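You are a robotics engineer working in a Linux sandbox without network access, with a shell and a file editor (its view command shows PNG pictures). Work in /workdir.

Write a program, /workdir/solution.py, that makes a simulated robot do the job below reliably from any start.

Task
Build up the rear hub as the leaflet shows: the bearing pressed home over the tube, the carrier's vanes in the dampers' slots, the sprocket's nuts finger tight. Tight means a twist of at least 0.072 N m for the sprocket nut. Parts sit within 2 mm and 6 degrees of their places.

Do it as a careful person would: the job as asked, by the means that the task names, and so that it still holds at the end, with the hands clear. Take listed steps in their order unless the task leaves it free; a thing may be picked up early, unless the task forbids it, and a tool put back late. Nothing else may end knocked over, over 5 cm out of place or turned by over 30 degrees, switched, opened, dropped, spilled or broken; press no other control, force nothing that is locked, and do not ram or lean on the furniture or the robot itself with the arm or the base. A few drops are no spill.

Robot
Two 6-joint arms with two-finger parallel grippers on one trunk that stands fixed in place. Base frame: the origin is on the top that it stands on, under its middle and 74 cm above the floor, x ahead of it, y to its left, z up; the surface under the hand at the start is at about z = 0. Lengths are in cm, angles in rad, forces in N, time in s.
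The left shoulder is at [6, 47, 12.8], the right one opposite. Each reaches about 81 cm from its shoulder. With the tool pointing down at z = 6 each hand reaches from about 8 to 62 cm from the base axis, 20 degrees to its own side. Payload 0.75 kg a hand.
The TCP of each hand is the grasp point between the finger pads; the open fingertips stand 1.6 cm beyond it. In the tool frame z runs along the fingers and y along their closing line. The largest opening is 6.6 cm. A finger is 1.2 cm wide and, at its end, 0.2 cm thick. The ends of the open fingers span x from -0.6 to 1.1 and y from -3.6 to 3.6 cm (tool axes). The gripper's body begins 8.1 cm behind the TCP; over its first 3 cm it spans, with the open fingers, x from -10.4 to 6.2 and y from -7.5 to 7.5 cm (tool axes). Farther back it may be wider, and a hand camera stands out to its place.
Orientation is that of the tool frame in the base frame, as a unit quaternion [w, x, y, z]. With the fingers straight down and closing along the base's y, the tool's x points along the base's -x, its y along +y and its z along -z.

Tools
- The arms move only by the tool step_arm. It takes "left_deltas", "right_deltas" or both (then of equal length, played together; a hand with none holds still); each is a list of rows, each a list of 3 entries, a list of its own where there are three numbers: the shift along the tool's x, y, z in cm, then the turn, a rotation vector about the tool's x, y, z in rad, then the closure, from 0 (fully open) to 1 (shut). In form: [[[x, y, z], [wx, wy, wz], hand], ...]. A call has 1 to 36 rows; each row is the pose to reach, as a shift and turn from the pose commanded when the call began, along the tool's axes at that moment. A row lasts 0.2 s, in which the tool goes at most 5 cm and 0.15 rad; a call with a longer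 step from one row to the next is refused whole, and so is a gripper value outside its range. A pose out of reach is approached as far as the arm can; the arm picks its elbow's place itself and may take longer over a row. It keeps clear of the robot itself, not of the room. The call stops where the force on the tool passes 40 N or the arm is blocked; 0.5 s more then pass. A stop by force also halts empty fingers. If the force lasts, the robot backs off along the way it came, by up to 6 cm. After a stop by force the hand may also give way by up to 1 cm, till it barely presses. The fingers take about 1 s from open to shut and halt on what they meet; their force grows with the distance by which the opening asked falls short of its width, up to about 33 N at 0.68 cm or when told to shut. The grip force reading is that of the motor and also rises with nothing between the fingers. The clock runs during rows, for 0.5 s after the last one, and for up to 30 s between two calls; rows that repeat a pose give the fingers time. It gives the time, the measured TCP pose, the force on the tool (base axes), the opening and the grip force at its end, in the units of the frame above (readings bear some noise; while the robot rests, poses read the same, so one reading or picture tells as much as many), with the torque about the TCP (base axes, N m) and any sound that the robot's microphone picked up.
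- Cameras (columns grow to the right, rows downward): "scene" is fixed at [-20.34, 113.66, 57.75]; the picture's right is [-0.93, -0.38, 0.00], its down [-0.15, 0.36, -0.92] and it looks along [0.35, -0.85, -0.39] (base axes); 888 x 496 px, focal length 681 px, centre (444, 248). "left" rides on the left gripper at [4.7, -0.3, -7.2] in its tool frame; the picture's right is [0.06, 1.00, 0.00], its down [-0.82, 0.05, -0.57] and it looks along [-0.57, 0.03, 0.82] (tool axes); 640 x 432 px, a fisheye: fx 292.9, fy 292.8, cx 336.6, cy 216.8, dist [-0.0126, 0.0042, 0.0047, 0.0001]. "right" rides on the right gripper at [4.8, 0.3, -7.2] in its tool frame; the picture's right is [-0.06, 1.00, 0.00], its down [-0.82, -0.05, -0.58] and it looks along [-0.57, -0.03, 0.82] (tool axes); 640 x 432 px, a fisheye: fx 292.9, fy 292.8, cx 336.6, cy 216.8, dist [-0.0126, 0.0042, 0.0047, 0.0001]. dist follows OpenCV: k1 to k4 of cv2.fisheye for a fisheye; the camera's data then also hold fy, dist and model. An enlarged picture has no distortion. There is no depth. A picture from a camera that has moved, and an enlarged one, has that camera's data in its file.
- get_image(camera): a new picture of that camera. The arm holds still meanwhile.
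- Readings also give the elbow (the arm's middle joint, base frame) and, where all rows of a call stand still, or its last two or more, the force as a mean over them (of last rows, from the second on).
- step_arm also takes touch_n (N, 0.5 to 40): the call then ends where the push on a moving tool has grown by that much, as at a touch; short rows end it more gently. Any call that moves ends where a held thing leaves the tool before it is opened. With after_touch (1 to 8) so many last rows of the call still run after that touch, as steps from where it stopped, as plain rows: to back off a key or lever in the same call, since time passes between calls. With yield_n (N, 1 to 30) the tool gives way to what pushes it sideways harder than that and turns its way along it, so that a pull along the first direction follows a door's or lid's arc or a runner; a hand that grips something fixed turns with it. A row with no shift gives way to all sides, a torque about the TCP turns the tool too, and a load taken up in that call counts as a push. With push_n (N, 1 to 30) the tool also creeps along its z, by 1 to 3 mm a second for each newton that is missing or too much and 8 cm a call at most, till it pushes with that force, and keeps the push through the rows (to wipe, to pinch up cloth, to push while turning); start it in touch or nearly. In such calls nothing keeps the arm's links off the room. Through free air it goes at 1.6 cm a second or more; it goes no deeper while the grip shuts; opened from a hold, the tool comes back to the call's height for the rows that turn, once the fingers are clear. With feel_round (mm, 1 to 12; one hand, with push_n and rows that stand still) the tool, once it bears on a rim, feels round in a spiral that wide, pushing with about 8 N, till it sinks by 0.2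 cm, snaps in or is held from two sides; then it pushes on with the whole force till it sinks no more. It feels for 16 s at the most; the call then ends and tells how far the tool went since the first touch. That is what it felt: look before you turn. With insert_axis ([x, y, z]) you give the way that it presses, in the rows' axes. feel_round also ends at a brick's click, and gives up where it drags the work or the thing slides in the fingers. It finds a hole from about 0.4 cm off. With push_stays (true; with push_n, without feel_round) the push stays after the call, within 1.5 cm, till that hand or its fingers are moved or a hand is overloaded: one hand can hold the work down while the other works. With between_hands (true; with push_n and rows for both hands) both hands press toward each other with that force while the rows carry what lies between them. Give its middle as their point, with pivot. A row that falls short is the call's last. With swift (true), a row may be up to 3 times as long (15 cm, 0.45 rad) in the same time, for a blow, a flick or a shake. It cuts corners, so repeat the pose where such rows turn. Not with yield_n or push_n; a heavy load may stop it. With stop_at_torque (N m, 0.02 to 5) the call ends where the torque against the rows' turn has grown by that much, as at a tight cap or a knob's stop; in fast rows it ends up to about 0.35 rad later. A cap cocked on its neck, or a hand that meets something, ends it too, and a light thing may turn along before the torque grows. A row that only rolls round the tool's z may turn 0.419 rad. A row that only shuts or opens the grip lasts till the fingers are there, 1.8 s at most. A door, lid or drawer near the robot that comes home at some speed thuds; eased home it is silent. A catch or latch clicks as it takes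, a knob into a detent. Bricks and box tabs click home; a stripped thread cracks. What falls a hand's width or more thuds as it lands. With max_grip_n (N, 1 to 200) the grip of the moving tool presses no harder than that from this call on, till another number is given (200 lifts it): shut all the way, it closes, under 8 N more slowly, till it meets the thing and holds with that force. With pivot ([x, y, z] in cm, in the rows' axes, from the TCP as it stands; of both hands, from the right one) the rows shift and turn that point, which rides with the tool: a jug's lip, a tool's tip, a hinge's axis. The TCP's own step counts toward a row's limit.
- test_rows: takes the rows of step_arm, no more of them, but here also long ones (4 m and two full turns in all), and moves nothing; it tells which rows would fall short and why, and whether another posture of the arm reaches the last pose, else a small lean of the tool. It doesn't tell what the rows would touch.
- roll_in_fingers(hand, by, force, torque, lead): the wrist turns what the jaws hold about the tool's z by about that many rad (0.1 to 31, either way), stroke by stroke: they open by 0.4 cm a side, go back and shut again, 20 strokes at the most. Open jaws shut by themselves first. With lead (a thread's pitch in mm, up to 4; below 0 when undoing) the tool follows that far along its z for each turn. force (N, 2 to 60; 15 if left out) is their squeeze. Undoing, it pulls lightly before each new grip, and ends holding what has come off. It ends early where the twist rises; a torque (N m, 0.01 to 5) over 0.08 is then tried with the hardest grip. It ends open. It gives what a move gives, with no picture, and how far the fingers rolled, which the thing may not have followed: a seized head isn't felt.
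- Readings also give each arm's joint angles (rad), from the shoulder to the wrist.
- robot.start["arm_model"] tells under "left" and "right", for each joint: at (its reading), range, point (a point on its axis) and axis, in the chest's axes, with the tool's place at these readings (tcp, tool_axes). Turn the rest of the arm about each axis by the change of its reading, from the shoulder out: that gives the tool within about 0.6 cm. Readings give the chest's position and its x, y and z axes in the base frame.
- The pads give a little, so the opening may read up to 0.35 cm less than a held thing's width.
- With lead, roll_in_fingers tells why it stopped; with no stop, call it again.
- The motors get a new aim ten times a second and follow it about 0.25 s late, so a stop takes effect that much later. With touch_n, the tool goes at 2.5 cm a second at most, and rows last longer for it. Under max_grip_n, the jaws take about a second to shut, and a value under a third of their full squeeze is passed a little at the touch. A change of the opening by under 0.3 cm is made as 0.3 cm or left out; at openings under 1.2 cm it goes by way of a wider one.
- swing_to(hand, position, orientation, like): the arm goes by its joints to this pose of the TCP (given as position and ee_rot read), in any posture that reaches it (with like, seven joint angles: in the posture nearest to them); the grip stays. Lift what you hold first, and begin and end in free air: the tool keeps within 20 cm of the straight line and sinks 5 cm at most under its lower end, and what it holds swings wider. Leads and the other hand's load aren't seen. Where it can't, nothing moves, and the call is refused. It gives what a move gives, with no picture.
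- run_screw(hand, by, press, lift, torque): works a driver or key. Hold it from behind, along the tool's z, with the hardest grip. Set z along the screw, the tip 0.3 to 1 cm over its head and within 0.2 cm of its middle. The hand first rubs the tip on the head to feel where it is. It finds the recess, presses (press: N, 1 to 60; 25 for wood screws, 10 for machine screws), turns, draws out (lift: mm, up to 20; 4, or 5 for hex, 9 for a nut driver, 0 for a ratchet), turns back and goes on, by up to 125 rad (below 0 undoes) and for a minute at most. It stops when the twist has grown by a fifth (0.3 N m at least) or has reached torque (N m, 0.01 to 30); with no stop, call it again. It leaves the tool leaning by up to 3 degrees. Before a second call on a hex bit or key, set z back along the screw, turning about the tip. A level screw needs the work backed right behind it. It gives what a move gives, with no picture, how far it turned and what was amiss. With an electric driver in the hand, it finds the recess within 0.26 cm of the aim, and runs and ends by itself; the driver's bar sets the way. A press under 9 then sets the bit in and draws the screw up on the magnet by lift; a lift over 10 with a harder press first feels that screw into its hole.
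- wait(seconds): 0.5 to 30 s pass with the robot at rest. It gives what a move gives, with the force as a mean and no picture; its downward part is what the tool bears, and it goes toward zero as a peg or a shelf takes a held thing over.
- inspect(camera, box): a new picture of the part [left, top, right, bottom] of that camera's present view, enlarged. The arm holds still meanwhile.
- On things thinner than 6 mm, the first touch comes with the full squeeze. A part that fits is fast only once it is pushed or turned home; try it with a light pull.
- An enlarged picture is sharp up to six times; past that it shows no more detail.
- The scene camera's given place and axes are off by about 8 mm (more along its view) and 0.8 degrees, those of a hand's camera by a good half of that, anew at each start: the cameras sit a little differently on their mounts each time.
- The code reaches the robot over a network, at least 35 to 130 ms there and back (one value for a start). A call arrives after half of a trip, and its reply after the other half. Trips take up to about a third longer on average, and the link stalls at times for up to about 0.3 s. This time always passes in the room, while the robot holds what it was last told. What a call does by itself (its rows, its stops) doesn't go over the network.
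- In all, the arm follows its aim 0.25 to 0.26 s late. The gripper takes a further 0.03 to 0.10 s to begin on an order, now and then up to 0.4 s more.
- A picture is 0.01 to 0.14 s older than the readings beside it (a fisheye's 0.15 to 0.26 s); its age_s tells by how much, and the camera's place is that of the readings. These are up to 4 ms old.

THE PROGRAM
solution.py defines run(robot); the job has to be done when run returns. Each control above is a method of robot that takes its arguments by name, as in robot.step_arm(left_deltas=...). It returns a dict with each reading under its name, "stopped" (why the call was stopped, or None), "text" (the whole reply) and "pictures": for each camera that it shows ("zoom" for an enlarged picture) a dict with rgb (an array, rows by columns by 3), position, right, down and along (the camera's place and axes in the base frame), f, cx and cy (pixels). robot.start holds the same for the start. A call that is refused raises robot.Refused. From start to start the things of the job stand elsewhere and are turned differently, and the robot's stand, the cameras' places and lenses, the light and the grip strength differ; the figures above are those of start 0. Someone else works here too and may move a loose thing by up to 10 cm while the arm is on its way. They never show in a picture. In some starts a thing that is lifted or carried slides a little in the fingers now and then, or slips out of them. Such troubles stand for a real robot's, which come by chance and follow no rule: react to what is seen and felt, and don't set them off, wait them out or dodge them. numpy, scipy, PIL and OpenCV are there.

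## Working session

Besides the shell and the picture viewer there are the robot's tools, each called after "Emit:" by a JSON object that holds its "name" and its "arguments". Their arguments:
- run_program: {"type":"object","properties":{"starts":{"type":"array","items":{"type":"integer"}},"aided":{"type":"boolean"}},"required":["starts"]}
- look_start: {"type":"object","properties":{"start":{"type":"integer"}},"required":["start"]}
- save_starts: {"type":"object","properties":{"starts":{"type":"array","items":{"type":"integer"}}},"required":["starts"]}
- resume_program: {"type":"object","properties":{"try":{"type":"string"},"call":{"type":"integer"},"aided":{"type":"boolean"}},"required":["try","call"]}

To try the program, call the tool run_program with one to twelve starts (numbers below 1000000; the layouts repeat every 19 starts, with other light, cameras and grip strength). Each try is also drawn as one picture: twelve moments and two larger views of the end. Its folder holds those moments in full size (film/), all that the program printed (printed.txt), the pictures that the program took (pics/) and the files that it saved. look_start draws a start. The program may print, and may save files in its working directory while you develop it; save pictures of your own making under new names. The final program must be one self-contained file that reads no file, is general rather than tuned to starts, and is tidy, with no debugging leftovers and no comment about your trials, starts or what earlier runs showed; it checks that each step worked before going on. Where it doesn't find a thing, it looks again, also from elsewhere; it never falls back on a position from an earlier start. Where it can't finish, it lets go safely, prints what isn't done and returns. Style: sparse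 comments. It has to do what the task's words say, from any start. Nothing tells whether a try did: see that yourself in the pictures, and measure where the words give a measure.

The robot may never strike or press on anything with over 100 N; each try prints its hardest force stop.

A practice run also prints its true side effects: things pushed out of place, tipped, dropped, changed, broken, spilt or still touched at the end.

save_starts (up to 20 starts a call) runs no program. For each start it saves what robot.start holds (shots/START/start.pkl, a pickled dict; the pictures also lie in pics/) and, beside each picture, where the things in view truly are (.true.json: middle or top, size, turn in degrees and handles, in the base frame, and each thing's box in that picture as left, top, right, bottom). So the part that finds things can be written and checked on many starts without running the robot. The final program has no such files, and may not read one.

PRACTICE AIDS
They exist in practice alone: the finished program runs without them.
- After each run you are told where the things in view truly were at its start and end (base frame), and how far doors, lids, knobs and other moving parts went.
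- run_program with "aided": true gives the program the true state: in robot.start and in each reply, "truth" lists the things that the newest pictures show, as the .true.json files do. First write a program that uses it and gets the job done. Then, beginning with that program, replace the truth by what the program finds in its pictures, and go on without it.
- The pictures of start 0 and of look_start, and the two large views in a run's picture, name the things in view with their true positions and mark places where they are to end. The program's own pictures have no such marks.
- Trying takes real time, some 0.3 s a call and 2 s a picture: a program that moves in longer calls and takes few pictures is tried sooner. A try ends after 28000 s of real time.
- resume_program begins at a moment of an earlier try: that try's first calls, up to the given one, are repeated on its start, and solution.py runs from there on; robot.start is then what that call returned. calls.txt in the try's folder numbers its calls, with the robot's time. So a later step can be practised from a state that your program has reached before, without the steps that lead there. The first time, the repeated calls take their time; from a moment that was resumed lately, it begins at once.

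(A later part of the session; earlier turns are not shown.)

```bash
cd /workdir; python3 -c "
import json,pickle
for s in range(19):
    T={}
    for c in ['scene','left','right']:
        for t in json.load(open(f'shots/{s}/pics/000_{c}.true.json'))['things']:
            T[(t['name'],tuple(t['centre']))]=t
    st=pickle.load(open(f'shots/{s}/start.pkl','rb'))
    print('start',s,st['left_position'],st['right_position'],st['chest position'],st['pictures']['scene']['position'], st['arm_model']['left']['point'][0])
    for t in T.values(): print('   ',t['name'],t['centre'],t['size'],t['yaw'],t['tilt'],t['foot_top_z'], [k for k in t if k not in ('name','centre','size','yaw','tilt','foot_top_z','box')])
"
```

```text
start 0 [30.89, 17.07, 23.14] [34.01, -9.43, 23.06] [0.02, -0.0, 12.8] [-20.34 113.66  57.75] [6.0, 47.0, -4.8]
    rear wheel hub [18.5, 12.8, 3.5] [14.4, 14.4, 7.0] -74.0 0 [0.0, 7.1] []
    distance tube [13.0, -8.6, 2.4] [1.7, 1.6, 4.8] -28.0 0 [0.0, 4.8] []
    rubber damper [33.8, 3.6, 1.2] [3.7, 7.6, 2.4] 88.0 0 [0.0, 2.4] []
    rubber damper [43.2, -25.4, 1.2] [3.7, 7.6, 2.4] -170.0 0 [0.0, 2.4] []
    rubber damper [20.3, -9.3, 1.2] [3.7, 7.6, 2.4] -175.0 0 [0.0, 2.4] []
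    rubber damper [19.3, -19.1, 1.2] [3.7, 7.6, 2.4] 21.0 0 [0.0, 2.4] []
    sprocket carrier [34.4, -8.1, 2.3] [12.8, 12.8, 4.6] 16.0 0 [0.0, 4.6] []
    rear sprocket [34.5, 31.0, 2.5] [15.1, 15.1, 0.6] -90.0 0 [2.2, 2.8] []
    wheel bearing [12.2, -0.6, 0.6] [3.7, 3.7, 1.2] 30.0 0 [0.0, 1.2] []
    sprocket nut [40.8, 13.2, 0.5] [1.7, 1.5, 1.0] -57.0 0 [0.0, 1.1] []
    sprocket nut [24.0, 36.5, 0.5] [1.7, 1.5, 1.0] 72.0 0 [0.0, 1.1] []
    sprocket nut [26.9, 26.0, 0.5] [1.7, 1.5, 1.0] 120.0 0 [0.0, 1.1] []
    sprocket nut [41.7, 22.3, 0.5] [1.7, 1.5, 1.0] 8.0 0 [0.0, 1.1] []
    leaflet [57.9, 3.2, 13.3] [42.0, 19.3, 26.5] -96.0 0 [0.0, 26.5] []
start 1 [33.73, 42.3, 29.05] [39.55, -47.06, 20.34] [0.0, 0.0, 12.79] [-40.37 -73.17  52.55] [6.0, 47.0, -4.8]
    rear wheel hub [29.2, 9.0, 3.5] [14.4, 14.4, 7.0] -88.0 0 [0.0, 7.1] []
    distance tube [15.8, 1.5, 2.4] [1.7, 1.6, 4.8] -160.0 0 [0.0, 4.8] []
    rubber damper [10.2, -20.0, 1.2] [3.7, 7.6, 2.4] -155.0 0 [0.0, 2.4] []
    rubber damper [7.1, -9.9, 1.2] [3.7, 7.6, 2.4] 23.0 0 [0.0, 2.4] []
    rubber damper [42.2, -19.3, 1.2] [3.7, 7.6, 2.4] -36.0 0 [0.0, 2.4] []
    rubber damper [35.6, -28.7, 1.2] [3.7, 7.6, 2.4] -87.0 0 [0.0, 2.4] []
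    sprocket carrier [27.7, -12.7, 2.3] [12.8, 12.8, 4.6] -77.0 0 [0.0, 4.6] []
    rear sprocket [29.5, 26.0, 2.5] [15.1, 15.1, 0.6] -90.0 0 [2.2, 2.8] []
    wheel bearing [19.6, -34.3, 0.6] [3.7, 3.7, 1.2] -117.0 0 [0.0, 1.2] []
    sprocket nut [8.4, 32.2, 0.5] [1.7, 1.5, 1.0] -35.0 0 [0.0, 1.1] []
    sprocket nut [10.9, 8.5, 0.5] [1.7, 1.5, 1.0] 78.0 0 [0.0, 1.1] []
    sprocket nut [19.9, 36.7, 0.5] [1.7, 1.5, 1.0] -11.0 0 [0.0, 1.1] []
    leaflet [52.5, 7.6, 13.3] [42.0, 19.3, 26.5] -89.0 0 [0.0, 26.5] []
start 2 [28.76, 2.81, 25.27] [28.82, -20.48, 30.45] [-0.0, 0.01, 12.81] [-48.11  55.1   53.22] [6.0, 47.0, -4.8]
    rear wheel hub [30.7, -7.5, 3.5] [14.4, 14.4, 7.0] -89.0 0 [0.0, 7.1] []
    distance tube [40.2, -21.7, 2.4] [1.7, 1.6, 4.8] 91.0 0 [0.0, 4.8] []
    rubber damper [13.8, 1.3, 1.2] [3.7, 7.6, 2.4] -133.0 0 [0.0, 2.4] []
    rubber damper [6.7, -14.9, 1.2] [3.7, 7.6, 2.4] 125.0 0 [0.0, 2.4] []
    rubber damper [31.7, -27.0, 1.2] [3.7, 7.6, 2.4] 114.0 0 [0.0, 2.4] []
    rubber damper [43.7, -15.1, 1.2] [3.7, 7.6, 2.4] -17.0 0 [0.0, 2.4] []
    sprocket carrier [50.5, -38.1, 2.3] [12.8, 12.8, 4.6] -155.0 0 [0.0, 4.6] []
    rear sprocket [34.5, 21.0, 2.5] [15.1, 15.1, 0.6] -90.0 0 [2.2, 2.8] []
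    wheel bearing [14.1, 10.5, 0.6] [3.7, 3.7, 1.2] 68.0 0 [0.0, 1.2] []
    sprocket nut [39.9, 7.5, 0.5] [1.7, 1.5, 1.0] 57.0 0 [0.0, 1.1] []
    sprocket nut [33.4, 7.9, 0.5] [1.7, 1.5, 1.0] 147.0 0 [0.0, 1.1] []
    sprocket nut [47.6, 1.0, 0.5] [1.7, 1.5, 1.0] -96.0 0 [0.0, 1.1] []
    sprocket nut [8.2, 24.8, 0.5] [1.7, 1.5, 1.0] 106.0 0 [0.0, 1.1] []
    leaflet [61.7, 4.4, 13.3] [42.0, 19.3, 26.5] -87.0 0 [0.0, 26.5] []
start 3 [33.73, 10.14, 23.04] [31.31, -16.31, 27.04] [0.0, -0.01, 12.8] [-32.08  39.33  75.77] [6.0, 47.0, -4.8]
    rear wheel hub [38.1, -6.7, 3.5] [14.4, 14.4, 7.0] -86.0 0 [0.0, 7.1] []
    distance tube [18.9, -40.2, 2.4] [1.7, 1.6, 4.8] -139.0 0 [0.0, 4.8] []
    rubber damper [21.2, -11.9, 1.2] [3.7, 7.6, 2.4] 30.0 0 [0.0, 2.4] []
    rubber damper [13.7, -27.3, 1.2] [3.7, 7.6, 2.4] -137.0 0 [0.0, 2.4] []
    rubber damper [32.2, -44.4, 1.2] [3.7, 7.6, 2.4] 146.0 0 [0.0, 2.4] []
    rubber damper [43.1, -42.5, 1.2] [3.7, 7.6, 2.4] -24.0 0 [0.0, 2.4] []
    sprocket carrier [32.2, -26.4, 2.3] [12.8, 12.8, 4.6] -88.0 0 [0.0, 4.6] []
    rear sprocket [34.5, 11.0, 2.5] [15.1, 15.1, 0.6] -90.0 0 [2.2, 2.8] []
    wheel bearing [20.4, 7.0, 0.6] [3.7, 3.7, 1.2] -113.0 0 [0.0, 1.2] []
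    sprocket nut [44.0, 12.6, 0.5] [1.7, 1.5, 1.0] 75.0 0 [0.0, 1.1] []
    sprocket nut [18.7, -4.5, 0.5] [1.7, 1.5, 1.0] 8.0 0 [0.0, 1.1] []
    sprocket nut [14.1, -17.6, 0.5] [1.7, 1.5, 1.0] 151.0 0 [0.0, 1.1] []
    sprocket nut [36.5, 23.5, 0.5] [1.7, 1.5, 1.0] -96.0 0 [0.0, 1.1] []
    leaflet [57.5, -12.7, 13.3] [42.0, 19.3, 26.5] -92.0 0 [0.0, 26.5] []
start 4 [33.43, 11.39, 25.58] [34.86, -22.97, 23.19] [-0.01, 0.0, 12.82] [11.56 81.87 41.65] [6.0, 47.0, -4.8]
    rear wheel hub [43.4, 1.9, 3.5] [14.4, 14.4, 7.0] -154.0 0 [0.0, 7.1] []
    distance tube [8.3, 10.1, 2.4] [1.7, 1.6, 4.8] 143.0 0 [0.0, 4.8] []
    rubber damper [28.1, -5.4, 1.2] [3.7, 7.6, 2.4] 37.0 0 [0.0, 2.4] []
    rubber damper [28.7, -18.8, 1.2] [3.7, 7.6, 2.4] -175.0 0 [0.0, 2.4] []
    rubber damper [41.0, -38.3, 1.2] [3.7, 7.6, 2.4] 133.0 0 [0.0, 2.4] []
    rubber damper [25.7, -30.7, 1.2] [3.7, 7.6, 2.4] 82.0 0 [0.0, 2.4] []
    sprocket carrier [43.2, -19.5, 2.3] [12.8, 12.8, 4.6] -14.0 0 [0.0, 4.6] []
    rear sprocket [39.5, 26.0, 2.5] [15.1, 15.1, 0.6] -90.0 0 [2.2, 2.8] []
    wheel bearing [29.0, 11.3, 0.6] [3.7, 3.7, 1.2] 64.0 0 [0.0, 1.2] []
    sprocket nut [19.5, -7.3, 0.5] [1.7, 1.5, 1.0] -149.0 0 [0.0, 1.1] []
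    sprocket nut [22.6, 7.7, 0.5] [1.7, 1.5, 1.0] -40.0 0 [0.0, 1.1] []
    sprocket nut [25.4, 24.9, 0.5] [1.7, 1.5, 1.0] 107.0 0 [0.0, 1.1] []
    sprocket nut [39.9, 17.8, 0.5] [1.7, 1.5, 1.0] 20.0 0 [0.0, 1.1] []
    leaflet [67.4, 11.6, 13.3] [42.0, 19.3, 26.5] -90.0 0 [0.0, 26.5] []
start 5 [27.82, 7.66, 26.99] [31.99, -14.85, 23.12] [-0.0, 0.0, 12.8] [-51.07  88.72  63.17] [6.0, 47.0, -4.8]
    rear wheel hub [42.1, 8.0, 3.5] [14.4, 14.4, 7.0] -161.0 0 [0.0, 7.1] []
    distance tube [21.5, -24.0, 2.4] [1.7, 1.6, 4.8] 156.0 0 [0.0, 4.8] []
    rubber damper [16.3, 2.7, 1.2] [3.7, 7.6, 2.4] -168.0 0 [0.0, 2.4] []
    rubber damper [37.4, -42.3, 1.2] [3.7, 7.6, 2.4] -5.0 0 [0.0, 2.4] []
    rubber damper [47.2, -35.5, 1.2] [3.7, 7.6, 2.4] -52.0 0 [0.0, 2.4] []
    rubber damper [49.2, -15.6, 1.2] [3.7, 7.6, 2.4] -177.0 0 [0.0, 2.4] []
    sprocket carrier [34.2, -12.4, 2.3] [12.8, 12.8, 4.6] -57.0 0 [0.0, 4.6] []
    rear sprocket [39.5, 26.0, 2.5] [15.1, 15.1, 0.6] -90.0 0 [2.2, 2.8] []
    wheel bearing [27.4, 16.5, 0.6] [3.7, 3.7, 1.2] 37.0 0 [0.0, 1.2] []
    sprocket nut [19.4, -13.0, 0.5] [1.7, 1.5, 1.0] 132.0 0 [0.0, 1.1] []
    sprocket nut [46.8, 27.9, 0.5] [1.7, 1.5, 1.0] 0.0 0 [0.0, 1.1] []
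    sprocket nut [26.5, 6.7, 0.5] [1.7, 1.5, 1.0] 64.0 0 [0.0, 1.1] []
    sprocket nut [29.2, 39.2, 0.5] [1.7, 1.5, 1.0] -6.0 0 [0.0, 1.1] []
    leaflet [66.1, 8.1, 13.3] [42.0, 19.3, 26.5] -91.0 0 [0.0, 26.5] []
start 6 [38.43, 24.18, 23.06] [34.75, -6.42, 22.89] [-0.01, 0.01, 12.79] [-33.8   68.04  44.32] [6.0, 47.0, -4.8]
    rear wheel hub [27.5, 6.0, 3.5] [14.4, 14.4, 7.0] -80.0 0 [0.0, 7.1] []
    distance tube [20.5, -8.3, 2.4] [1.7, 1.6, 4.8] 4.0 0 [0.0, 4.8] []
    rubber damper [28.7, -28.6, 1.2] [3.7, 7.6, 2.4] 147.0 0 [0.0, 2.4] []
    rubber damper [13.2, -29.7, 1.2] [3.7, 7.6, 2.4] 88.0 0 [0.0, 2.4] []
    rubber damper [48.9, -26.6, 1.2] [3.7, 7.6, 2.4] -113.0 0 [0.0, 2.4] []
    rubber damper [7.7, -12.3, 1.2] [3.7, 7.6, 2.4] -134.0 0 [0.0, 2.4] []
    sprocket carrier [39.5, -11.8, 2.3] [12.8, 12.8, 4.6] -77.0 0 [0.0, 4.6] []
    rear sprocket [34.5, 26.0, 2.5] [15.1, 15.1, 0.6] -90.0 0 [2.2, 2.8] []
    wheel bearing [43.5, -35.0, 0.6] [3.7, 3.7, 1.2] 125.0 0 [0.0, 1.2] []
    sprocket nut [20.1, 33.7, 0.5] [1.7, 1.5, 1.0] 14.0 0 [0.0, 1.1] []
    sprocket nut [36.4, 18.5, 0.5] [1.7, 1.5, 1.0] -49.0 0 [0.0, 1.1] []
    sprocket nut [11.3, -3.9, 0.5] [1.7, 1.5, 1.0] 103.0 0 [0.0, 1.1] []
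    sprocket nut [10.6, 20.2, 0.5] [1.7, 1.5, 1.0] 57.0 0 [0.0, 1.1] []
    leaflet [59.6, 13.6, 13.3] [42.0, 19.3, 26.5] -93.0 0 [0.0, 26.5] []
start 7 [31.29, 27.82, 32.1] [28.81, -1.91, 22.87] [-0.0, -0.01, 12.8] [ -2.96 -87.07  52.03] [6.0, 47.0, -4.8]
    rear wheel hub [31.5, 12.1, 3.5] [14.4, 14.4, 7.0] -71.0 0 [0.0, 7.1] []
    distance tube [7.2, 12.3, 2.4] [1.7, 1.6, 4.8] -3.0 0 [0.0, 4.8] []
    rubber damper [14.5, -18.0, 1.2] [3.7, 7.6, 2.4] -50.0 0 [0.0, 2.4] []
    rubber damper [50.5, -15.1, 1.2] [3.7, 7.6, 2.4] 37.0 0 [0.0, 2.4] []
    rubber damper [56.8, -25.9, 1.2] [3.7, 7.6, 2.4] 18.0 0 [0.0, 2.4] []
    rubber damper [18.1, -36.9, 1.2] [3.7, 7.6, 2.4] -88.0 0 [0.0, 2.4] []
    sprocket carrier [32.3, -10.5, 2.3] [12.8, 12.8, 4.6] -88.0 0 [0.0, 4.6] []
    rear sprocket [34.5, 31.0, 2.5] [15.1, 15.1, 0.6] -90.0 0 [2.2, 2.8] []
    wheel bearing [6.6, 7.2, 0.6] [3.7, 3.7, 1.2] 117.0 0 [0.0, 1.2] []
    sprocket nut [4.9, 17.5, 0.5] [1.7, 1.5, 1.0] 12.0 0 [0.0, 1.1] []
    sprocket nut [27.8, 42.8, 0.5] [1.7, 1.5, 1.0] 68.0 0 [0.0, 1.1] []
    sprocket nut [17.3, 11.0, 0.5] [1.7, 1.5, 1.0] 19.0 0 [0.0, 1.1] []
    sprocket nut [10.6, 28.4, 0.5] [1.7, 1.5, 1.0] 24.0 0 [0.0, 1.1] []
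    leaflet [57.0, 19.0, 13.3] [42.0, 19.3, 26.5] -89.0 0 [0.0, 26.5] []
start 8 [28.77, 1.57, 22.87] [28.59, -20.82, 31.45] [0.02, -0.01, 12.81] [  7.03 -89.54  52.34] [6.0, 47.0, -4.8]
    rear wheel hub [33.0, -6.3, 3.5] [14.4, 14.4, 7.0] -82.0 0 [0.0, 7.1] []
    distance tube [21.2, 2.0, 2.4] [1.7, 1.6, 4.8] -167.0 0 [0.0, 4.8] []
    rubber damper [29.3, -32.6, 1.2] [3.7, 7.6, 2.4] -91.0 0 [0.0, 2.4] []
    rubber damper [23.2, -23.6, 1.2] [3.7, 7.6, 2.4] 171.0 0 [0.0, 2.4] []
    rubber damper [13.7, -33.1, 1.2] [3.7, 7.6, 2.4] 68.0 0 [0.0, 2.4] []
    rubber damper [38.8, -39.8, 1.2] [3.7, 7.6, 2.4] 38.0 0 [0.0, 2.4] []
    sprocket carrier [45.4, -25.4, 2.3] [12.8, 12.8, 4.6] -109.0 0 [0.0, 4.6] []
    rear sprocket [39.5, 16.0, 2.5] [15.1, 15.1, 0.6] -90.0 0 [2.2, 2.8] []
    wheel bearing [13.4, 0.2, 0.6] [3.7, 3.7, 1.2] 23.0 0 [0.0, 1.2] []
    sprocket nut [10.2, -9.2, 0.5] [1.7, 1.5, 1.0] 97.0 0 [0.0, 1.1] []
    sprocket nut [17.6, 14.7, 0.5] [1.7, 1.5, 1.0] 24.0 0 [0.0, 1.1] []
    sprocket nut [29.4, 12.0, 0.5] [1.7, 1.5, 1.0] 153.0 0 [0.0, 1.1] []
    sprocket nut [32.5, 26.6, 0.5] [1.7, 1.5, 1.0] 32.0 0 [0.0, 1.1] []
    leaflet [66.0, -6.4, 13.3] [42.0, 19.3, 26.5] -89.0 0 [0.0, 26.5] []
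start 9 [34.78, 5.44, 22.84] [27.2, -22.63, 32.8] [-0.01, -0.01, 12.78] [11.5  77.75 44.22] [6.0, 47.0, -4.8]
    rear wheel hub [30.5, -5.0, 3.5] [14.4, 14.4, 7.0] -80.0 0 [0.0, 7.1] []
    distance tube [23.4, -25.2, 2.4] [1.7, 1.6, 4.8] 53.0 0 [0.0, 4.8] []
    rubber damper [11.3, -25.2, 1.2] [3.7, 7.6, 2.4] -97.0 0 [0.0, 2.4] []
    rubber damper [41.7, -48.6, 1.2] [3.7, 7.6, 2.4] 30.0 0 [0.0, 2.4] []
    rubber damper [46.7, -0.8, 1.2] [3.7, 7.6, 2.4] 32.0 0 [0.0, 2.4] []
    rubber damper [25.1, -44.7, 1.2] [3.7, 7.6, 2.4] -112.0 0 [0.0, 2.4] []
    sprocket carrier [35.2, -26.0, 2.3] [12.8, 12.8, 4.6] 45.0 0 [0.0, 4.6] []
    rear sprocket [39.5, 16.0, 2.5] [15.1, 15.1, 0.6] -90.0 0 [2.2, 2.8] []
    wheel bearing [42.5, -40.6, 0.6] [3.7, 3.7, 1.2] 166.0 0 [0.0, 1.2] []
    sprocket nut [31.1, 30.3, 0.5] [1.7, 1.5, 1.0] 79.0 0 [0.0, 1.1] []
    sprocket nut [48.8, 20.2, 0.5] [1.7, 1.5, 1.0] 105.0 0 [0.0, 1.1] []
    sprocket nut [11.2, 19.5, 0.5] [1.7, 1.5, 1.0] -33.0 0 [0.0, 1.1] []
    sprocket nut [49.4, 6.2, 0.5] [1.7, 1.5, 1.0] -89.0 0 [0.0, 1.1] []
    leaflet [63.2, -5.5, 13.3] [42.0, 19.3, 26.5] -95.0 0 [0.0, 26.5] []
start 10 [32.92, 25.79, 23.13] [28.87, -0.67, 22.94] [-0.01, -0.02, 12.84] [ 3.72 80.95 34.61] [6.0, 47.0, -4.8]
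    rear wheel hub [13.7, 13.1, 3.5] [14.4, 14.4, 7.0] 103.0 0 [0.0, 7.1] []
    distance tube [34.7, -44.5, 2.4] [1.7, 1.6, 4.8] 24.0 0 [0.0, 4.8] []
    rubber damper [20.7, -5.0, 1.2] [3.7, 7.6, 2.4] 152.0 0 [0.0, 2.4] []
    rubber damper [8.9, -8.2, 1.2] [3.7, 7.6, 2.4] -148.0 0 [0.0, 2.4] []
    rubber damper [50.5, -38.1, 1.2] [3.7, 7.6, 2.4] -7.0 0 [0.0, 2.4] []
    rubber damper [20.6, -25.7, 1.2] [3.7, 7.6, 2.4] -124.0 0 [0.0, 2.4] []
    sprocket carrier [39.3, -23.9, 2.3] [12.8, 12.8, 4.6] 5.0 0 [0.0, 4.6] []
    rear sprocket [39.5, 16.0, 2.5] [15.1, 15.1, 0.6] -90.0 0 [2.2, 2.8] []
    wheel bearing [36.8, -36.1, 0.6] [3.7, 3.7, 1.2] 48.0 0 [0.0, 1.2] []
    sprocket nut [29.1, 22.2, 0.5] [1.7, 1.5, 1.0] 35.0 0 [0.0, 1.1] []
    sprocket nut [45.3, 0.3, 0.5] [1.7, 1.5, 1.0] 111.0 0 [0.0, 1.1] []
    sprocket nut [32.7, 1.6, 0.5] [1.7, 1.5, 1.0] -99.0 0 [0.0, 1.1] []
    sprocket nut [22.9, 25.4, 0.5] [1.7, 1.5, 1.0] 100.0 0 [0.0, 1.1] []
    leaflet [65.4, -15.5, 13.3] [42.0, 19.3, 26.5] -90.0 0 [0.0, 26.5] []
start 11 [34.69, 6.33, 22.93] [37.67, -29.84, 27.4] [-0.0, 0.0, 12.8] [ 13.82 -90.7   35.57] [6.0, 47.0, -4.8]
    rear wheel hub [30.0, -5.1, 3.5] [14.4, 14.4, 7.0] -86.0 0 [0.0, 7.1] []
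    distance tube [38.4, -43.3, 2.4] [1.7, 1.6, 4.8] 158.0 0 [0.0, 4.8] []
    rubber damper [21.8, -19.2, 1.2] [3.7, 7.6, 2.4] 24.0 0 [0.0, 2.4] []
    rubber damper [21.5, -31.2, 1.2] [3.7, 7.6, 2.4] -180.0 0 [0.0, 2.4] []
    rubber damper [43.9, -7.6, 1.2] [3.7, 7.6, 2.4] 159.0 0 [0.0, 2.4] []
    rubber damper [22.4, -40.8, 1.2] [3.7, 7.6, 2.4] -70.0 0 [0.0, 2.4] []
    sprocket carrier [44.2, -23.7, 2.3] [12.8, 12.8, 4.6] 36.0 0 [0.0, 4.6] []
    rear sprocket [39.5, 16.0, 2.5] [15.1, 15.1, 0.6] -90.0 0 [2.2, 2.8] []
    wheel bearing [39.1, -37.7, 0.6] [3.7, 3.7, 1.2] 180.0 0 [0.0, 1.2] []
    sprocket nut [19.0, -0.6, 0.5] [1.7, 1.5, 1.0] -120.0 0 [0.0, 1.1] []
    sprocket nut [52.6, 5.3, 0.5] [1.7, 1.5, 1.0] -4.0 0 [0.0, 1.1] []
    sprocket nut [15.4, -0.6, 0.5] [1.7, 1.5, 1.0] 110.0 0 [0.0, 1.1] []
    sprocket nut [27.6, 31.5, 0.5] [1.7, 1.5, 1.0] 124.0 0 [0.0, 1.1] []
    leaflet [66.3, -1.7, 13.3] [42.0, 19.3, 26.5] -89.0 0 [0.0, 26.5] []
start 12 [30.54, 17.84, 29.23] [33.41, -11.29, 26.65] [0.02, 0.01, 12.82] [-46.39  45.09  50.63] [6.0, 47.0, -4.8]
    rear wheel hub [32.9, 3.6, 3.5] [14.4, 14.4, 7.0] 92.0 0 [0.0, 7.1] []
    distance tube [31.1, -33.2, 2.4] [1.7, 1.6, 4.8] -149.0 0 [0.0, 4.8] []
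    rubber damper [45.7, -34.7, 1.2] [3.7, 7.6, 2.4] 89.0 0 [0.0, 2.4] []
    rubber damper [19.6, -13.0, 1.2] [3.7, 7.6, 2.4] -8.0 0 [0.0, 2.4] []
    rubber damper [21.0, -29.3, 1.2] [3.7, 7.6, 2.4] -55.0 0 [0.0, 2.4] []
    rubber damper [40.5, -40.8, 1.2] [3.7, 7.6, 2.4] 89.0 0 [0.0, 2.4] []
    sprocket carrier [31.9, -15.6, 2.3] [12.8, 12.8, 4.6] -78.0 0 [0.0, 4.6] []
    rear sprocket [34.5, 21.0, 2.5] [15.1, 15.1, 0.6] -90.0 0 [2.2, 2.8] []
    wheel bearing [20.3, 0.4, 0.6] [3.7, 3.7, 1.2] 46.0 0 [0.0, 1.2] []
    sprocket nut [15.7, 22.7, 0.5] [1.7, 1.5, 1.0] -118.0 0 [0.0, 1.1] []
    sprocket nut [14.8, 1.0, 0.5] [1.7, 1.5, 1.0] 144.0 0 [0.0, 1.1] []
    sprocket nut [34.7, 28.4, 0.5] [1.7, 1.5, 1.0] 147.0 0 [0.0, 1.1] []
    sprocket nut [21.9, 6.4, 0.5] [1.7, 1.5, 1.0] -68.0 0 [0.0, 1.1] []
    leaflet [57.5, -6.4, 13.3] [42.0, 19.3, 26.5] -80.0 0 [0.0, 26.5] []
start 13 [31.4, 16.18, 23.12] [34.26, -8.45, 23.01] [-0.01, 0.01, 12.81] [15.65 89.77 48.52] [6.0, 47.0, -4.8]
    rear wheel hub [19.3, -0.2, 3.5] [14.4, 14.4, 7.0] 176.0 0 [0.0, 7.1] []
    distance tube [5.5, -7.6, 2.4] [1.7, 1.6, 4.8] 60.0 0 [0.0, 4.8] []
    rubber damper [47.4, -37.0, 1.2] [3.7, 7.6, 2.4] -77.0 0 [0.0, 2.4] []
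    rubber damper [35.0, -36.6, 1.2] [3.7, 7.6, 2.4] -162.0 0 [0.0, 2.4] []
    rubber damper [41.1, -18.1, 1.2] [3.7, 7.6, 2.4] 111.0 0 [0.0, 2.4] []
    rubber damper [23.6, -30.5, 1.2] [3.7, 7.6, 2.4] -133.0 0 [0.0, 2.4] []
    sprocket carrier [44.3, -2.8, 2.3] [12.8, 12.8, 4.6] -151.0 0 [0.0, 4.6] []
    rear sprocket [39.5, 26.0, 2.5] [15.1, 15.1, 0.6] -90.0 0 [2.2, 2.8] []
    wheel bearing [21.9, -13.5, 0.6] [3.7, 3.7, 1.2] -117.0 0 [0.0, 1.2] []
    sprocket nut [23.4, 25.9, 0.5] [1.7, 1.5, 1.0] 176.0 0 [0.0, 1.1] []
    sprocket nut [42.8, 40.8, 0.5] [1.7, 1.5, 1.0] 16.0 0 [0.0, 1.1] []
    sprocket nut [27.1, 26.6, 0.5] [1.7, 1.5, 1.0] 117.0 0 [0.0, 1.1] []
    sprocket nut [26.1, 32.7, 0.5] [1.7, 1.5, 1.0] 144.0 0 [0.0, 1.1] []
    leaflet [67.2, 6.6, 13.3] [42.0, 19.3, 26.5] -90.0 0 [0.0, 26.5] []
start 14 [28.72, 2.36, 26.38] [38.45, -30.69, 23.18] [-0.02, -0.0, 12.8] [-38.29  52.87  42.2 ] [6.0, 47.0, -4.8]
    rear wheel hub [25.8, -7.9, 3.5] [14.4, 14.4, 7.0] 112.0 0 [0.0, 7.1] []
    distance tube [16.9, -21.1, 2.4] [1.7, 1.6, 4.8] 180.0 0 [0.0, 4.8] []
    rubber damper [24.0, -38.6, 1.2] [3.7, 7.6, 2.4] -100.0 0 [0.0, 2.4] []
    rubber damper [36.2, -39.9, 1.2] [3.7, 7.6, 2.4] -42.0 0 [0.0, 2.4] []
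    rubber damper [20.6, -47.1, 1.2] [3.7, 7.6, 2.4] 106.0 0 [0.0, 2.4] []
    rubber damper [37.6, -59.9, 1.2] [3.7, 7.6, 2.4] -14.0 0 [0.0, 2.4] []
    sprocket carrier [34.2, -25.8, 2.3] [12.8, 12.8, 4.6] 178.0 0 [0.0, 4.6] []
    rear sprocket [34.5, 11.0, 2.5] [15.1, 15.1, 0.6] -90.0 0 [2.2, 2.8] []
    wheel bearing [5.5, -26.6, 0.6] [3.7, 3.7, 1.2] -72.0 0 [0.0, 1.2] []
    sprocket nut [22.8, 16.6, 0.5] [1.7, 1.5, 1.0] 21.0 0 [0.0, 1.1] []
    sprocket nut [18.8, 25.5, 0.5] [1.7, 1.5, 1.0] -95.0 0 [0.0, 1.1] []
    sprocket nut [39.4, -13.5, 0.5] [1.7, 1.5, 1.0] 166.0 0 [0.0, 1.1] []
    sprocket nut [40.2, -3.0, 0.5] [1.7, 1.5, 1.0] -93.0 0 [0.0, 1.1] []
    leaflet [54.4, -6.5, 13.3] [42.0, 19.3, 26.5] -90.0 0 [0.0, 26.5] []
start 15 [27.27, 9.44, 28.26] [32.3, -14.24, 26.96] [0.0, -0.0, 12.8] [10.5  77.9  40.98] [6.0, 47.0, -4.8]
    rear wheel hub [34.0, 0.1, 3.5] [14.4, 14.4, 7.0] 91.0 0 [0.0, 7.1] []
    distance tube [26.3, 10.5, 2.4] [1.7, 1.6, 4.8] -97.0 0 [0.0, 4.8] []
    rubber damper [40.8, -31.4, 1.2] [3.7, 7.6, 2.4] 115.0 0 [0.0, 2.4] []
    rubber damper [17.9, -31.9, 1.2] [3.7, 7.6, 2.4] 69.0 0 [0.0, 2.4] []
    rubber damper [11.7, -13.9, 1.2] [3.7, 7.6, 2.4] 96.0 0 [0.0, 2.4] []
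    rubber damper [38.1, -41.0, 1.2] [3.7, 7.6, 2.4] -53.0 0 [0.0, 2.4] []
    sprocket carrier [40.0, -18.4, 2.3] [12.8, 12.8, 4.6] 83.0 0 [0.0, 4.6] []
    rear sprocket [39.5, 21.0, 2.5] [15.1, 15.1, 0.6] -90.0 0 [2.2, 2.8] []
    wheel bearing [48.4, -5.9, 0.6] [3.7, 3.7, 1.2] 140.0 0 [0.0, 1.2] []
    sprocket nut [23.1, 27.8, 0.5] [1.7, 1.5, 1.0] -106.0 0 [0.0, 1.1] []
    sprocket nut [18.3, 9.3, 0.5] [1.7, 1.5, 1.0] 147.0 0 [0.0, 1.1] []
    sprocket nut [22.7, -0.6, 0.5] [1.7, 1.5, 1.0] -95.0 0 [0.0, 1.1] []
    sprocket nut [47.1, 1.9, 0.5] [1.7, 1.5, 1.0] 151.0 0 [0.0, 1.1] []
    leaflet [67.4, 5.9, 13.3] [42.0, 19.3, 26.5] -91.0 0 [0.0, 26.5] []
start 16 [39.3, 31.75, 23.07] [34.92, -5.3, 22.84] [0.01, -0.01, 12.8] [-33.71 -58.39  51.93] [6.0, 47.0, -4.8]
    rear wheel hub [31.7, 10.5, 3.5] [14.4, 14.4, 7.0] -91.0 0 [0.0, 7.1] []
    distance tube [46.1, 17.4, 2.4] [1.7, 1.6, 4.8] -43.0 0 [0.0, 4.8] []
    rubber damper [31.4, -38.8, 1.2] [3.7, 7.6, 2.4] -91.0 0 [0.0, 2.4] []
    rubber damper [29.3, -13.2, 1.2] [3.7, 7.6, 2.4] -50.0 0 [0.0, 2.4] []
    rubber damper [35.7, -27.5, 1.2] [3.7, 7.6, 2.4] -150.0 0 [0.0, 2.4] []
    rubber damper [59.6, -26.0, 1.2] [3.7, 7.6, 2.4] -37.0 0 [0.0, 2.4] []
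    sprocket carrier [43.0, -8.3, 2.3] [12.8, 12.8, 4.6] -88.0 0 [0.0, 4.6] []
    rear sprocket [39.5, 31.0, 2.5] [15.1, 15.1, 0.6] -90.0 0 [2.2, 2.8] []
    wheel bearing [14.7, -8.4, 0.6] [3.7, 3.7, 1.2] 29.0 0 [0.0, 1.2] []
    sprocket nut [20.7, 12.4, 0.5] [1.7, 1.5, 1.0] -149.0 0 [0.0, 1.1] []
    sprocket nut [21.0, 31.5, 0.5] [1.7, 1.5, 1.0] 105.0 0 [0.0, 1.1] []
    sprocket nut [44.9, 46.3, 0.5] [1.7, 1.5, 1.0] -72.0 0 [0.0, 1.1] []
    sprocket nut [9.1, 29.2, 0.5] [1.7, 1.5, 1.0] -98.0 0 [0.0, 1.1] []
    leaflet [64.6, 9.3, 13.3] [42.0, 19.3, 26.5] -94.0 0 [0.0, 26.5] []
start 17 [30.53, 17.65, 25.47] [34.41, -7.85, 22.97] [-0.01, 0.01, 12.79] [-45.33  60.83  38.25] [6.0, 47.0, -4.8]
    rear wheel hub [27.1, 7.1, 3.5] [14.4, 14.4, 7.0] -6.0 0 [0.0, 7.1] []
    distance tube [17.5, 18.7, 2.4] [1.7, 1.6, 4.8] -109.0 0 [0.0, 4.8] []
    rubber damper [52.3, -38.6, 1.2] [3.7, 7.6, 2.4] 159.0 0 [0.0, 2.4] []
    rubber damper [25.2, -34.0, 1.2] [3.7, 7.6, 2.4] -123.0 0 [0.0, 2.4] []
    rubber damper [35.9, -32.9, 1.2] [3.7, 7.6, 2.4] 10.0 0 [0.0, 2.4] []
    rubber damper [21.9, -23.5, 1.2] [3.7, 7.6, 2.4] 176.0 0 [0.0, 2.4] []
    sprocket carrier [40.9, -18.3, 2.3] [12.8, 12.8, 4.6] -94.0 0 [0.0, 4.6] []
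    rear sprocket [39.5, 26.0, 2.5] [15.1, 15.1, 0.6] -90.0 0 [2.2, 2.8] []
    wheel bearing [22.8, -8.8, 0.6] [3.7, 3.7, 1.2] -60.0 0 [0.0, 1.2] []
    sprocket nut [21.4, 37.6, 0.5] [1.7, 1.5, 1.0] 116.0 0 [0.0, 1.1] []
    sprocket nut [14.9, 7.0, 0.5] [1.7, 1.5, 1.0] 78.0 0 [0.0, 1.1] []
    sprocket nut [52.7, 23.5, 0.5] [1.7, 1.5, 1.0] 93.0 0 [0.0, 1.1] []
    sprocket nut [25.8, 23.1, 0.5] [1.7, 1.5, 1.0] 143.0 0 [0.0, 1.1] []
    leaflet [61.7, -1.5, 13.3] [42.0, 19.3, 26.5] -87.0 0 [0.0, 26.5] []
start 18 [34.52, 7.13, 22.96] [39.7, -26.72, 23.13] [0.01, -0.02, 12.79] [  11.95 -101.     47.09] [6.0, 47.0, -4.8]
    rear wheel hub [40.1, -2.6, 3.5] [14.4, 14.4, 7.0] -9.0 0 [0.0, 7.1] []
    distance tube [33.2, -47.1, 2.4] [1.7, 1.6, 4.8] -108.0 0 [0.0, 4.8] []
    rubber damper [14.5, -12.7, 1.2] [3.7, 7.6, 2.4] 136.0 0 [0.0, 2.4] []
    rubber damper [24.7, -25.1, 1.2] [3.7, 7.6, 2.4] -34.0 0 [0.0, 2.4] []
    rubber damper [41.4, -37.1, 1.2] [3.7, 7.6, 2.4] 85.0 0 [0.0, 2.4] []
    rubber damper [24.8, -36.9, 1.2] [3.7, 7.6, 2.4] 158.0 0 [0.0, 2.4] []
    sprocket carrier [41.9, -20.2, 2.3] [12.8, 12.8, 4.6] -6.0 0 [0.0, 4.6] []
    rear sprocket [39.5, 16.0, 2.5] [15.1, 15.1, 0.6] -90.0 0 [2.2, 2.8] []
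    wheel bearing [42.6, -53.1, 0.6] [3.7, 3.7, 1.2] 18.0 0 [0.0, 1.2] []
    sprocket nut [22.5, -3.5, 0.5] [1.7, 1.5, 1.0] -87.0 0 [0.0, 1.1] []
    sprocket nut [23.6, 4.1, 0.5] [1.7, 1.5, 1.0] -121.0 0 [0.0, 1.1] []
    sprocket nut [9.1, 10.2, 0.5] [1.7, 1.5, 1.0] 53.0 0 [0.0, 1.1] []
    sprocket nut [26.9, -2.7, 0.5] [1.7, 1.5, 1.0] 166.0 0 [0.0, 1.1] []
    leaflet [65.8, -7.5, 13.3] [42.0, 19.3, 26.5] -86.0 0 [0.0, 26.5] []
```

```bash
cd /workdir; mkdir -p tmp; python3 -c "
import cv2,numpy as np
ims=[cv2.imread(f'shots/{s}/pics/000_scene.png') for s in range(19)]
for k in range(0,19,6):
    a=ims[k:k+6]
    while len(a)<6: a.append(np.zeros_like(ims[0]))
    cv2.imwrite(f'tmp/scenes{k}.png',np.vstack([np.hstack(a[i:i+2]) for i in range(0,6,2)]))
"
```

```text
(no output)
```

View /workdir/tmp/scenes0.png

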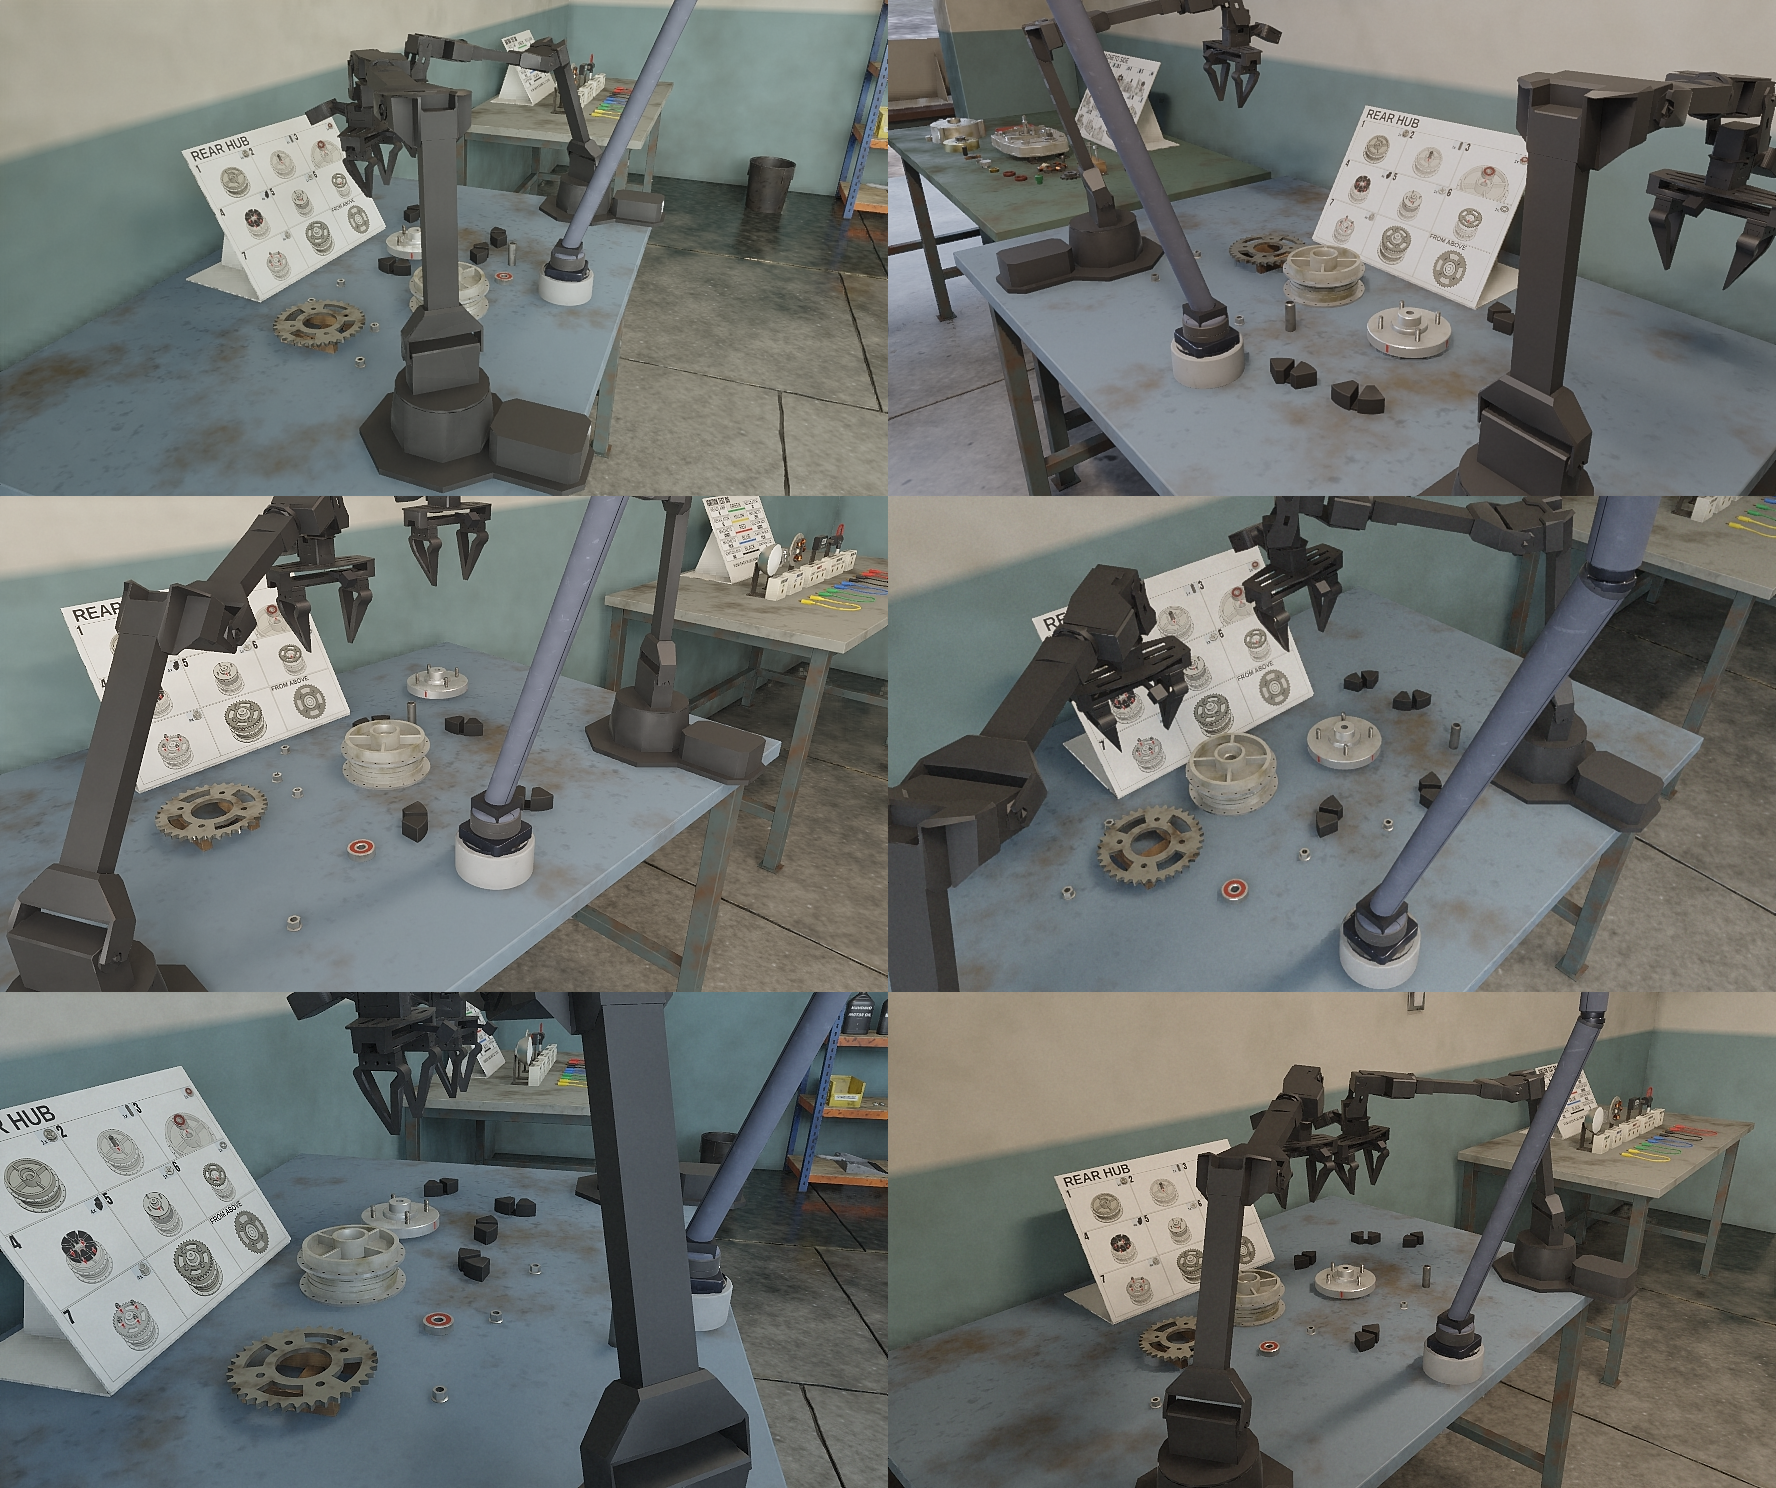

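```bash
cd /workdir; cat > solution.py <<'EOF'
import numpy as np
def run(robot):
    for box in ([0,60,300,400],[0,90,200,230],[80,70,260,200],[0,200,200,370],[130,150,300,290],[280,190,450,320],[210,310,400,440],[400,170,560,300],[400,290,520,410]):
        r=robot.inspect(camera='scene',box=box)
        print(r['text'])
        print({k:(v if k!='rgb' else v.shape) for k,v in r['pictures']['zoom'].items()})
    print([a for a in dir(robot) if not a.startswith('_')])
EOF
```

```text
(no output)
```

Emit:
{"name": "run_program", "arguments": {"starts": [4], "aided": true}}

```text
start 4: the program ran to its end; ended at 1 s after 9 calls; force stops 0; side effects: none; picture: runs/002_start4/film.png
truly, at the start (base frame, cm): rear wheel hub middle [43.4, 1.9, 3.5], turned -154.0 degrees; distance tube middle [8.3, 10.1, 2.4], turned 143.0 degrees; rubber damper middle [28.1, -5.4, 1.2], turned 37.0 degrees; rubber damper middle [28.7, -18.8, 1.2], turned -175.0 degrees; rubber damper middle [41.0, -38.3, 1.2], turned 133.0 degrees; rubber damper middle [25.7, -30.7, 1.2], turned 82.0 degrees; sprocket carrier middle [43.2, -19.5, 2.3], turned -14.0 degrees; rear sprocket middle [39.5, 26.0, 2.5], turned -90.0 degrees; wheel bearing middle [29.0, 11.3, 0.6], turned 64.0 degrees; sprocket nut middle [19.5, -7.3, 0.5], turned -149.0 degrees; sprocket nut middle [22.6, 7.7, 0.5], turned -40.0 degrees; sprocket nut middle [25.4, 24.9, 0.5], turned 107.0 degrees; sprocket nut middle [39.9, 17.8, 0.5], turned 20.0 degrees; leaflet middle [67.4, 11.6, 13.3], turned -90.0 degrees
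truly, at the end (base frame, cm): rear wheel hub middle [43.4, 1.9, 3.5], turned -154.0 degrees; distance tube middle [8.3, 10.1, 2.4], turned 143.0 degrees; rubber damper middle [28.1, -5.4, 1.2], turned 37.0 degrees; rubber damper middle [28.7, -18.8, 1.2], turned -175.0 degrees; rubber damper middle [41.0, -38.3, 1.2], turned 133.0 degrees; rubber damper middle [25.7, -30.7, 1.2], turned 82.0 degrees; sprocket carrier middle [43.2, -19.5, 2.3], turned -14.0 degrees; rear sprocket middle [39.5, 26.0, 2.5], turned -90.0 degrees; wheel bearing middle [29.0, 11.3, 0.6], turned 64.0 degrees; sprocket nut middle [19.5, -7.3, 0.5], turned -149.0 degrees; sprocket nut middle [22.6, 7.7, 0.5], turned -40.0 degrees; sprocket nut middle [25.4, 24.9, 0.5], turned 107.0 degrees; sprocket nut middle [39.9, 17.8, 0.5], turned 20.0 degrees; leaflet middle [67.4, 11.6, 13.3], turned -90.0 degrees
f': 994.0, 'cx': 647.7, 'cy': 274.3, 'age_s': 0.025, 'rgb': (496, 888, 3)}
3.54 times; it has an f, cx and cy of its own
{'position': array([11.56, 81.87, 41.65]), 'right': array([-0.9705, -0.2413,  0.    ]), 'down': array([-0.0907,  0.3648, -0.9267]), 'along': array([ 0.2236, -0.8993, -0.3759]), 'f': 2414.0, 'cx': 1573.0, 'cy': 559.8, 'age_s': 0.025, 'rgb': (496, 888, 3)}
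3.82 times; it has an f, cx and cy of its own
{'position': array([11.56, 81.87, 41.65]), 'right': array([-0.9705, -0.2413,  0.    ]), 'down': array([-0.0907,  0.3648, -0.9267]), 'along': array([ 0.2236, -0.8993, -0.3759]), 'f': 2599.7, 'cx': 1489.4, 'cy': 679.1, 'age_s': 0.025, 'rgb': (496, 888, 3)}
2.92 times; it has an f, cx and cy of its own
{'position': array([11.56, 81.87, 41.65]), 'right': array([-0.9705, -0.2413,  0.    ]), 'down': array([-0.0907,  0.3648, -0.9267]), 'along': array([ 0.2236, -0.8993, -0.3759]), 'f': 1988.0, 'cx': 1295.4, 'cy': 140.0, 'age_s': 0.034, 'rgb': (496, 888, 3)}
3.54 times; it has an f, cx and cy of its own
{'position': array([11.56, 81.87, 41.65]), 'right': array([-0.9705, -0.2413,  0.    ]), 'down': array([-0.0907,  0.3648, -0.9267]), 'along': array([ 0.2236, -0.8993, -0.3759]), 'f': 2414.0, 'cx': 1255.3, 'cy': 347.2, 'age_s': 0.034, 'rgb': (496, 888, 3)}
3.82 times; it has an f, cx and cy of its own
{'position': array([11.56, 81.87, 41.65]), 'right': array([-0.9705, -0.2413,  0.    ]), 'down': array([-0.0907,  0.3648, -0.9267]), 'along': array([ 0.2236, -0.8993, -0.3759]), 'f': 2599.7, 'cx': 745.4, 'cy': 221.3, 'age_s': 0.034, 'rgb': (496, 888, 3)}
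3.82 times; it has an f, cx and cy of its own
{'position': array([11.56, 81.87, 41.65]), 'right': array([-0.9705, -0.2413,  0.    ]), 'down': array([-0.0907,  0.3648, -0.9267]), 'along': array([ 0.2236, -0.8993, -0.3759]), 'f': 2599.7, 'cx': 974.3, 'cy': -236.6, 'age_s': 0.044, 'rgb': (496, 888, 3)}
3.82 times; it has an f, cx and cy of its own
{'position': array([11.56, 81.87, 41.65]), 'right': array([-0.9705, -0.2413,  0.    ]), 'down': array([-0.0907,  0.3648, -0.9267]), 'along': array([ 0.2236, -0.8993, -0.3759]), 'f': 2599.7, 'cx': 306.6, 'cy': 297.6, 'age_s': 0.04, 'rgb': (496, 888, 3)}
4.13 times; it has an f, cx and cy of its own
{'position': array([11.56, 81.87, 41.65]), 'right': array([-0.9705, -0.2413,  0.    ]), 'down': array([-0.0907,  0.3648, -0.9267]), 'along': array([ 0.2236, -0.8993, -0.3759]), 'f': 2816.3, 'cx': 377.9, 'cy': -173.6, 'age_s': 0.05, 'rgb': (496, 888, 3)}
['Refused', 'start']
```

Emit:
{"name": "look_start", "arguments": {"start": 4}}

```text
clock: 0.0
left_position: [33.43, 11.39, 25.58]
left_ee_rot: [-0.004, 0.003, 1.0, 0.007]
left_contact_force: [-0.6, 0.4, -0.1]
left_moment: [0.02, -0.02, -0.01]
left_width: 6.6
left_grasp_force: 0.0
left_joint angles: [0.915, 0.356, 0.0, 0.991, 0.0, 1.812, 0.909]
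left_elbow: [15.8, 34.3, 38.9]
right_position: [34.86, -22.97, 23.19]
right_ee_rot: [-0.005, -0.002, 1.0, -0.005]
right_contact_force: [0.0, 0.2, 0.8]
right_moment: [0.0, 0.03, 0.0]
right_width: 6.6
right_grasp_force: 0.0
right_joint angles: [0.695, 0.063, 0.0, 1.48, 0.0, 1.613, 0.691]
right_elbow: [12.0, -42.0, 42.4]
chest position: [-0.01, 0.0, 12.82]
chest axes: [[1.0, 0.0, 0.0], [0.0, 1.0, 0.0], [0.0, 0.0, 1.0]]
pictures: runs/003_start4/pics/000_scene.png, runs/003_start4/pics/000_right.png, runs/003_start4/pics/000_left.png
```

```bash
cd /workdir; ls -R runs/002_start4; cat runs/002_start4/calls.txt
```

```text
runs/002_start4:
calls.txt
film
film.png
pics
printed.txt
solution.py

runs/002_start4/film:
00_0s.png
01_0s.png
02_0s.png
03_0s.png
04_0s.png
05_0s.png
06_1s.png
07_1s.png
08_1s.png
09_1s.png
10_1s.png
11_1s.png

runs/002_start4/pics:
000_left.json
000_left.png
000_right.json
000_right.png
000_scene.json
000_scene.png
001_zoom.json
001_zoom.png
002_zoom.json
002_zoom.png
003_zoom.json
003_zoom.png
004_zoom.json
004_zoom.png
005_zoom.json
005_zoom.png
006_zoom.json
006_zoom.png
007_zoom.json
007_zoom.png
008_zoom.json
008_zoom.png
009_zoom.json
009_zoom.png
1 0.2 s inspect
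2 0.3 s inspect
3 0.4 s inspect
4 0.5 s inspect
5 0.6 s inspect
6 0.7 s inspect
7 0.8 s inspect
8 0.9 s inspect
9 1.1 s inspect
```

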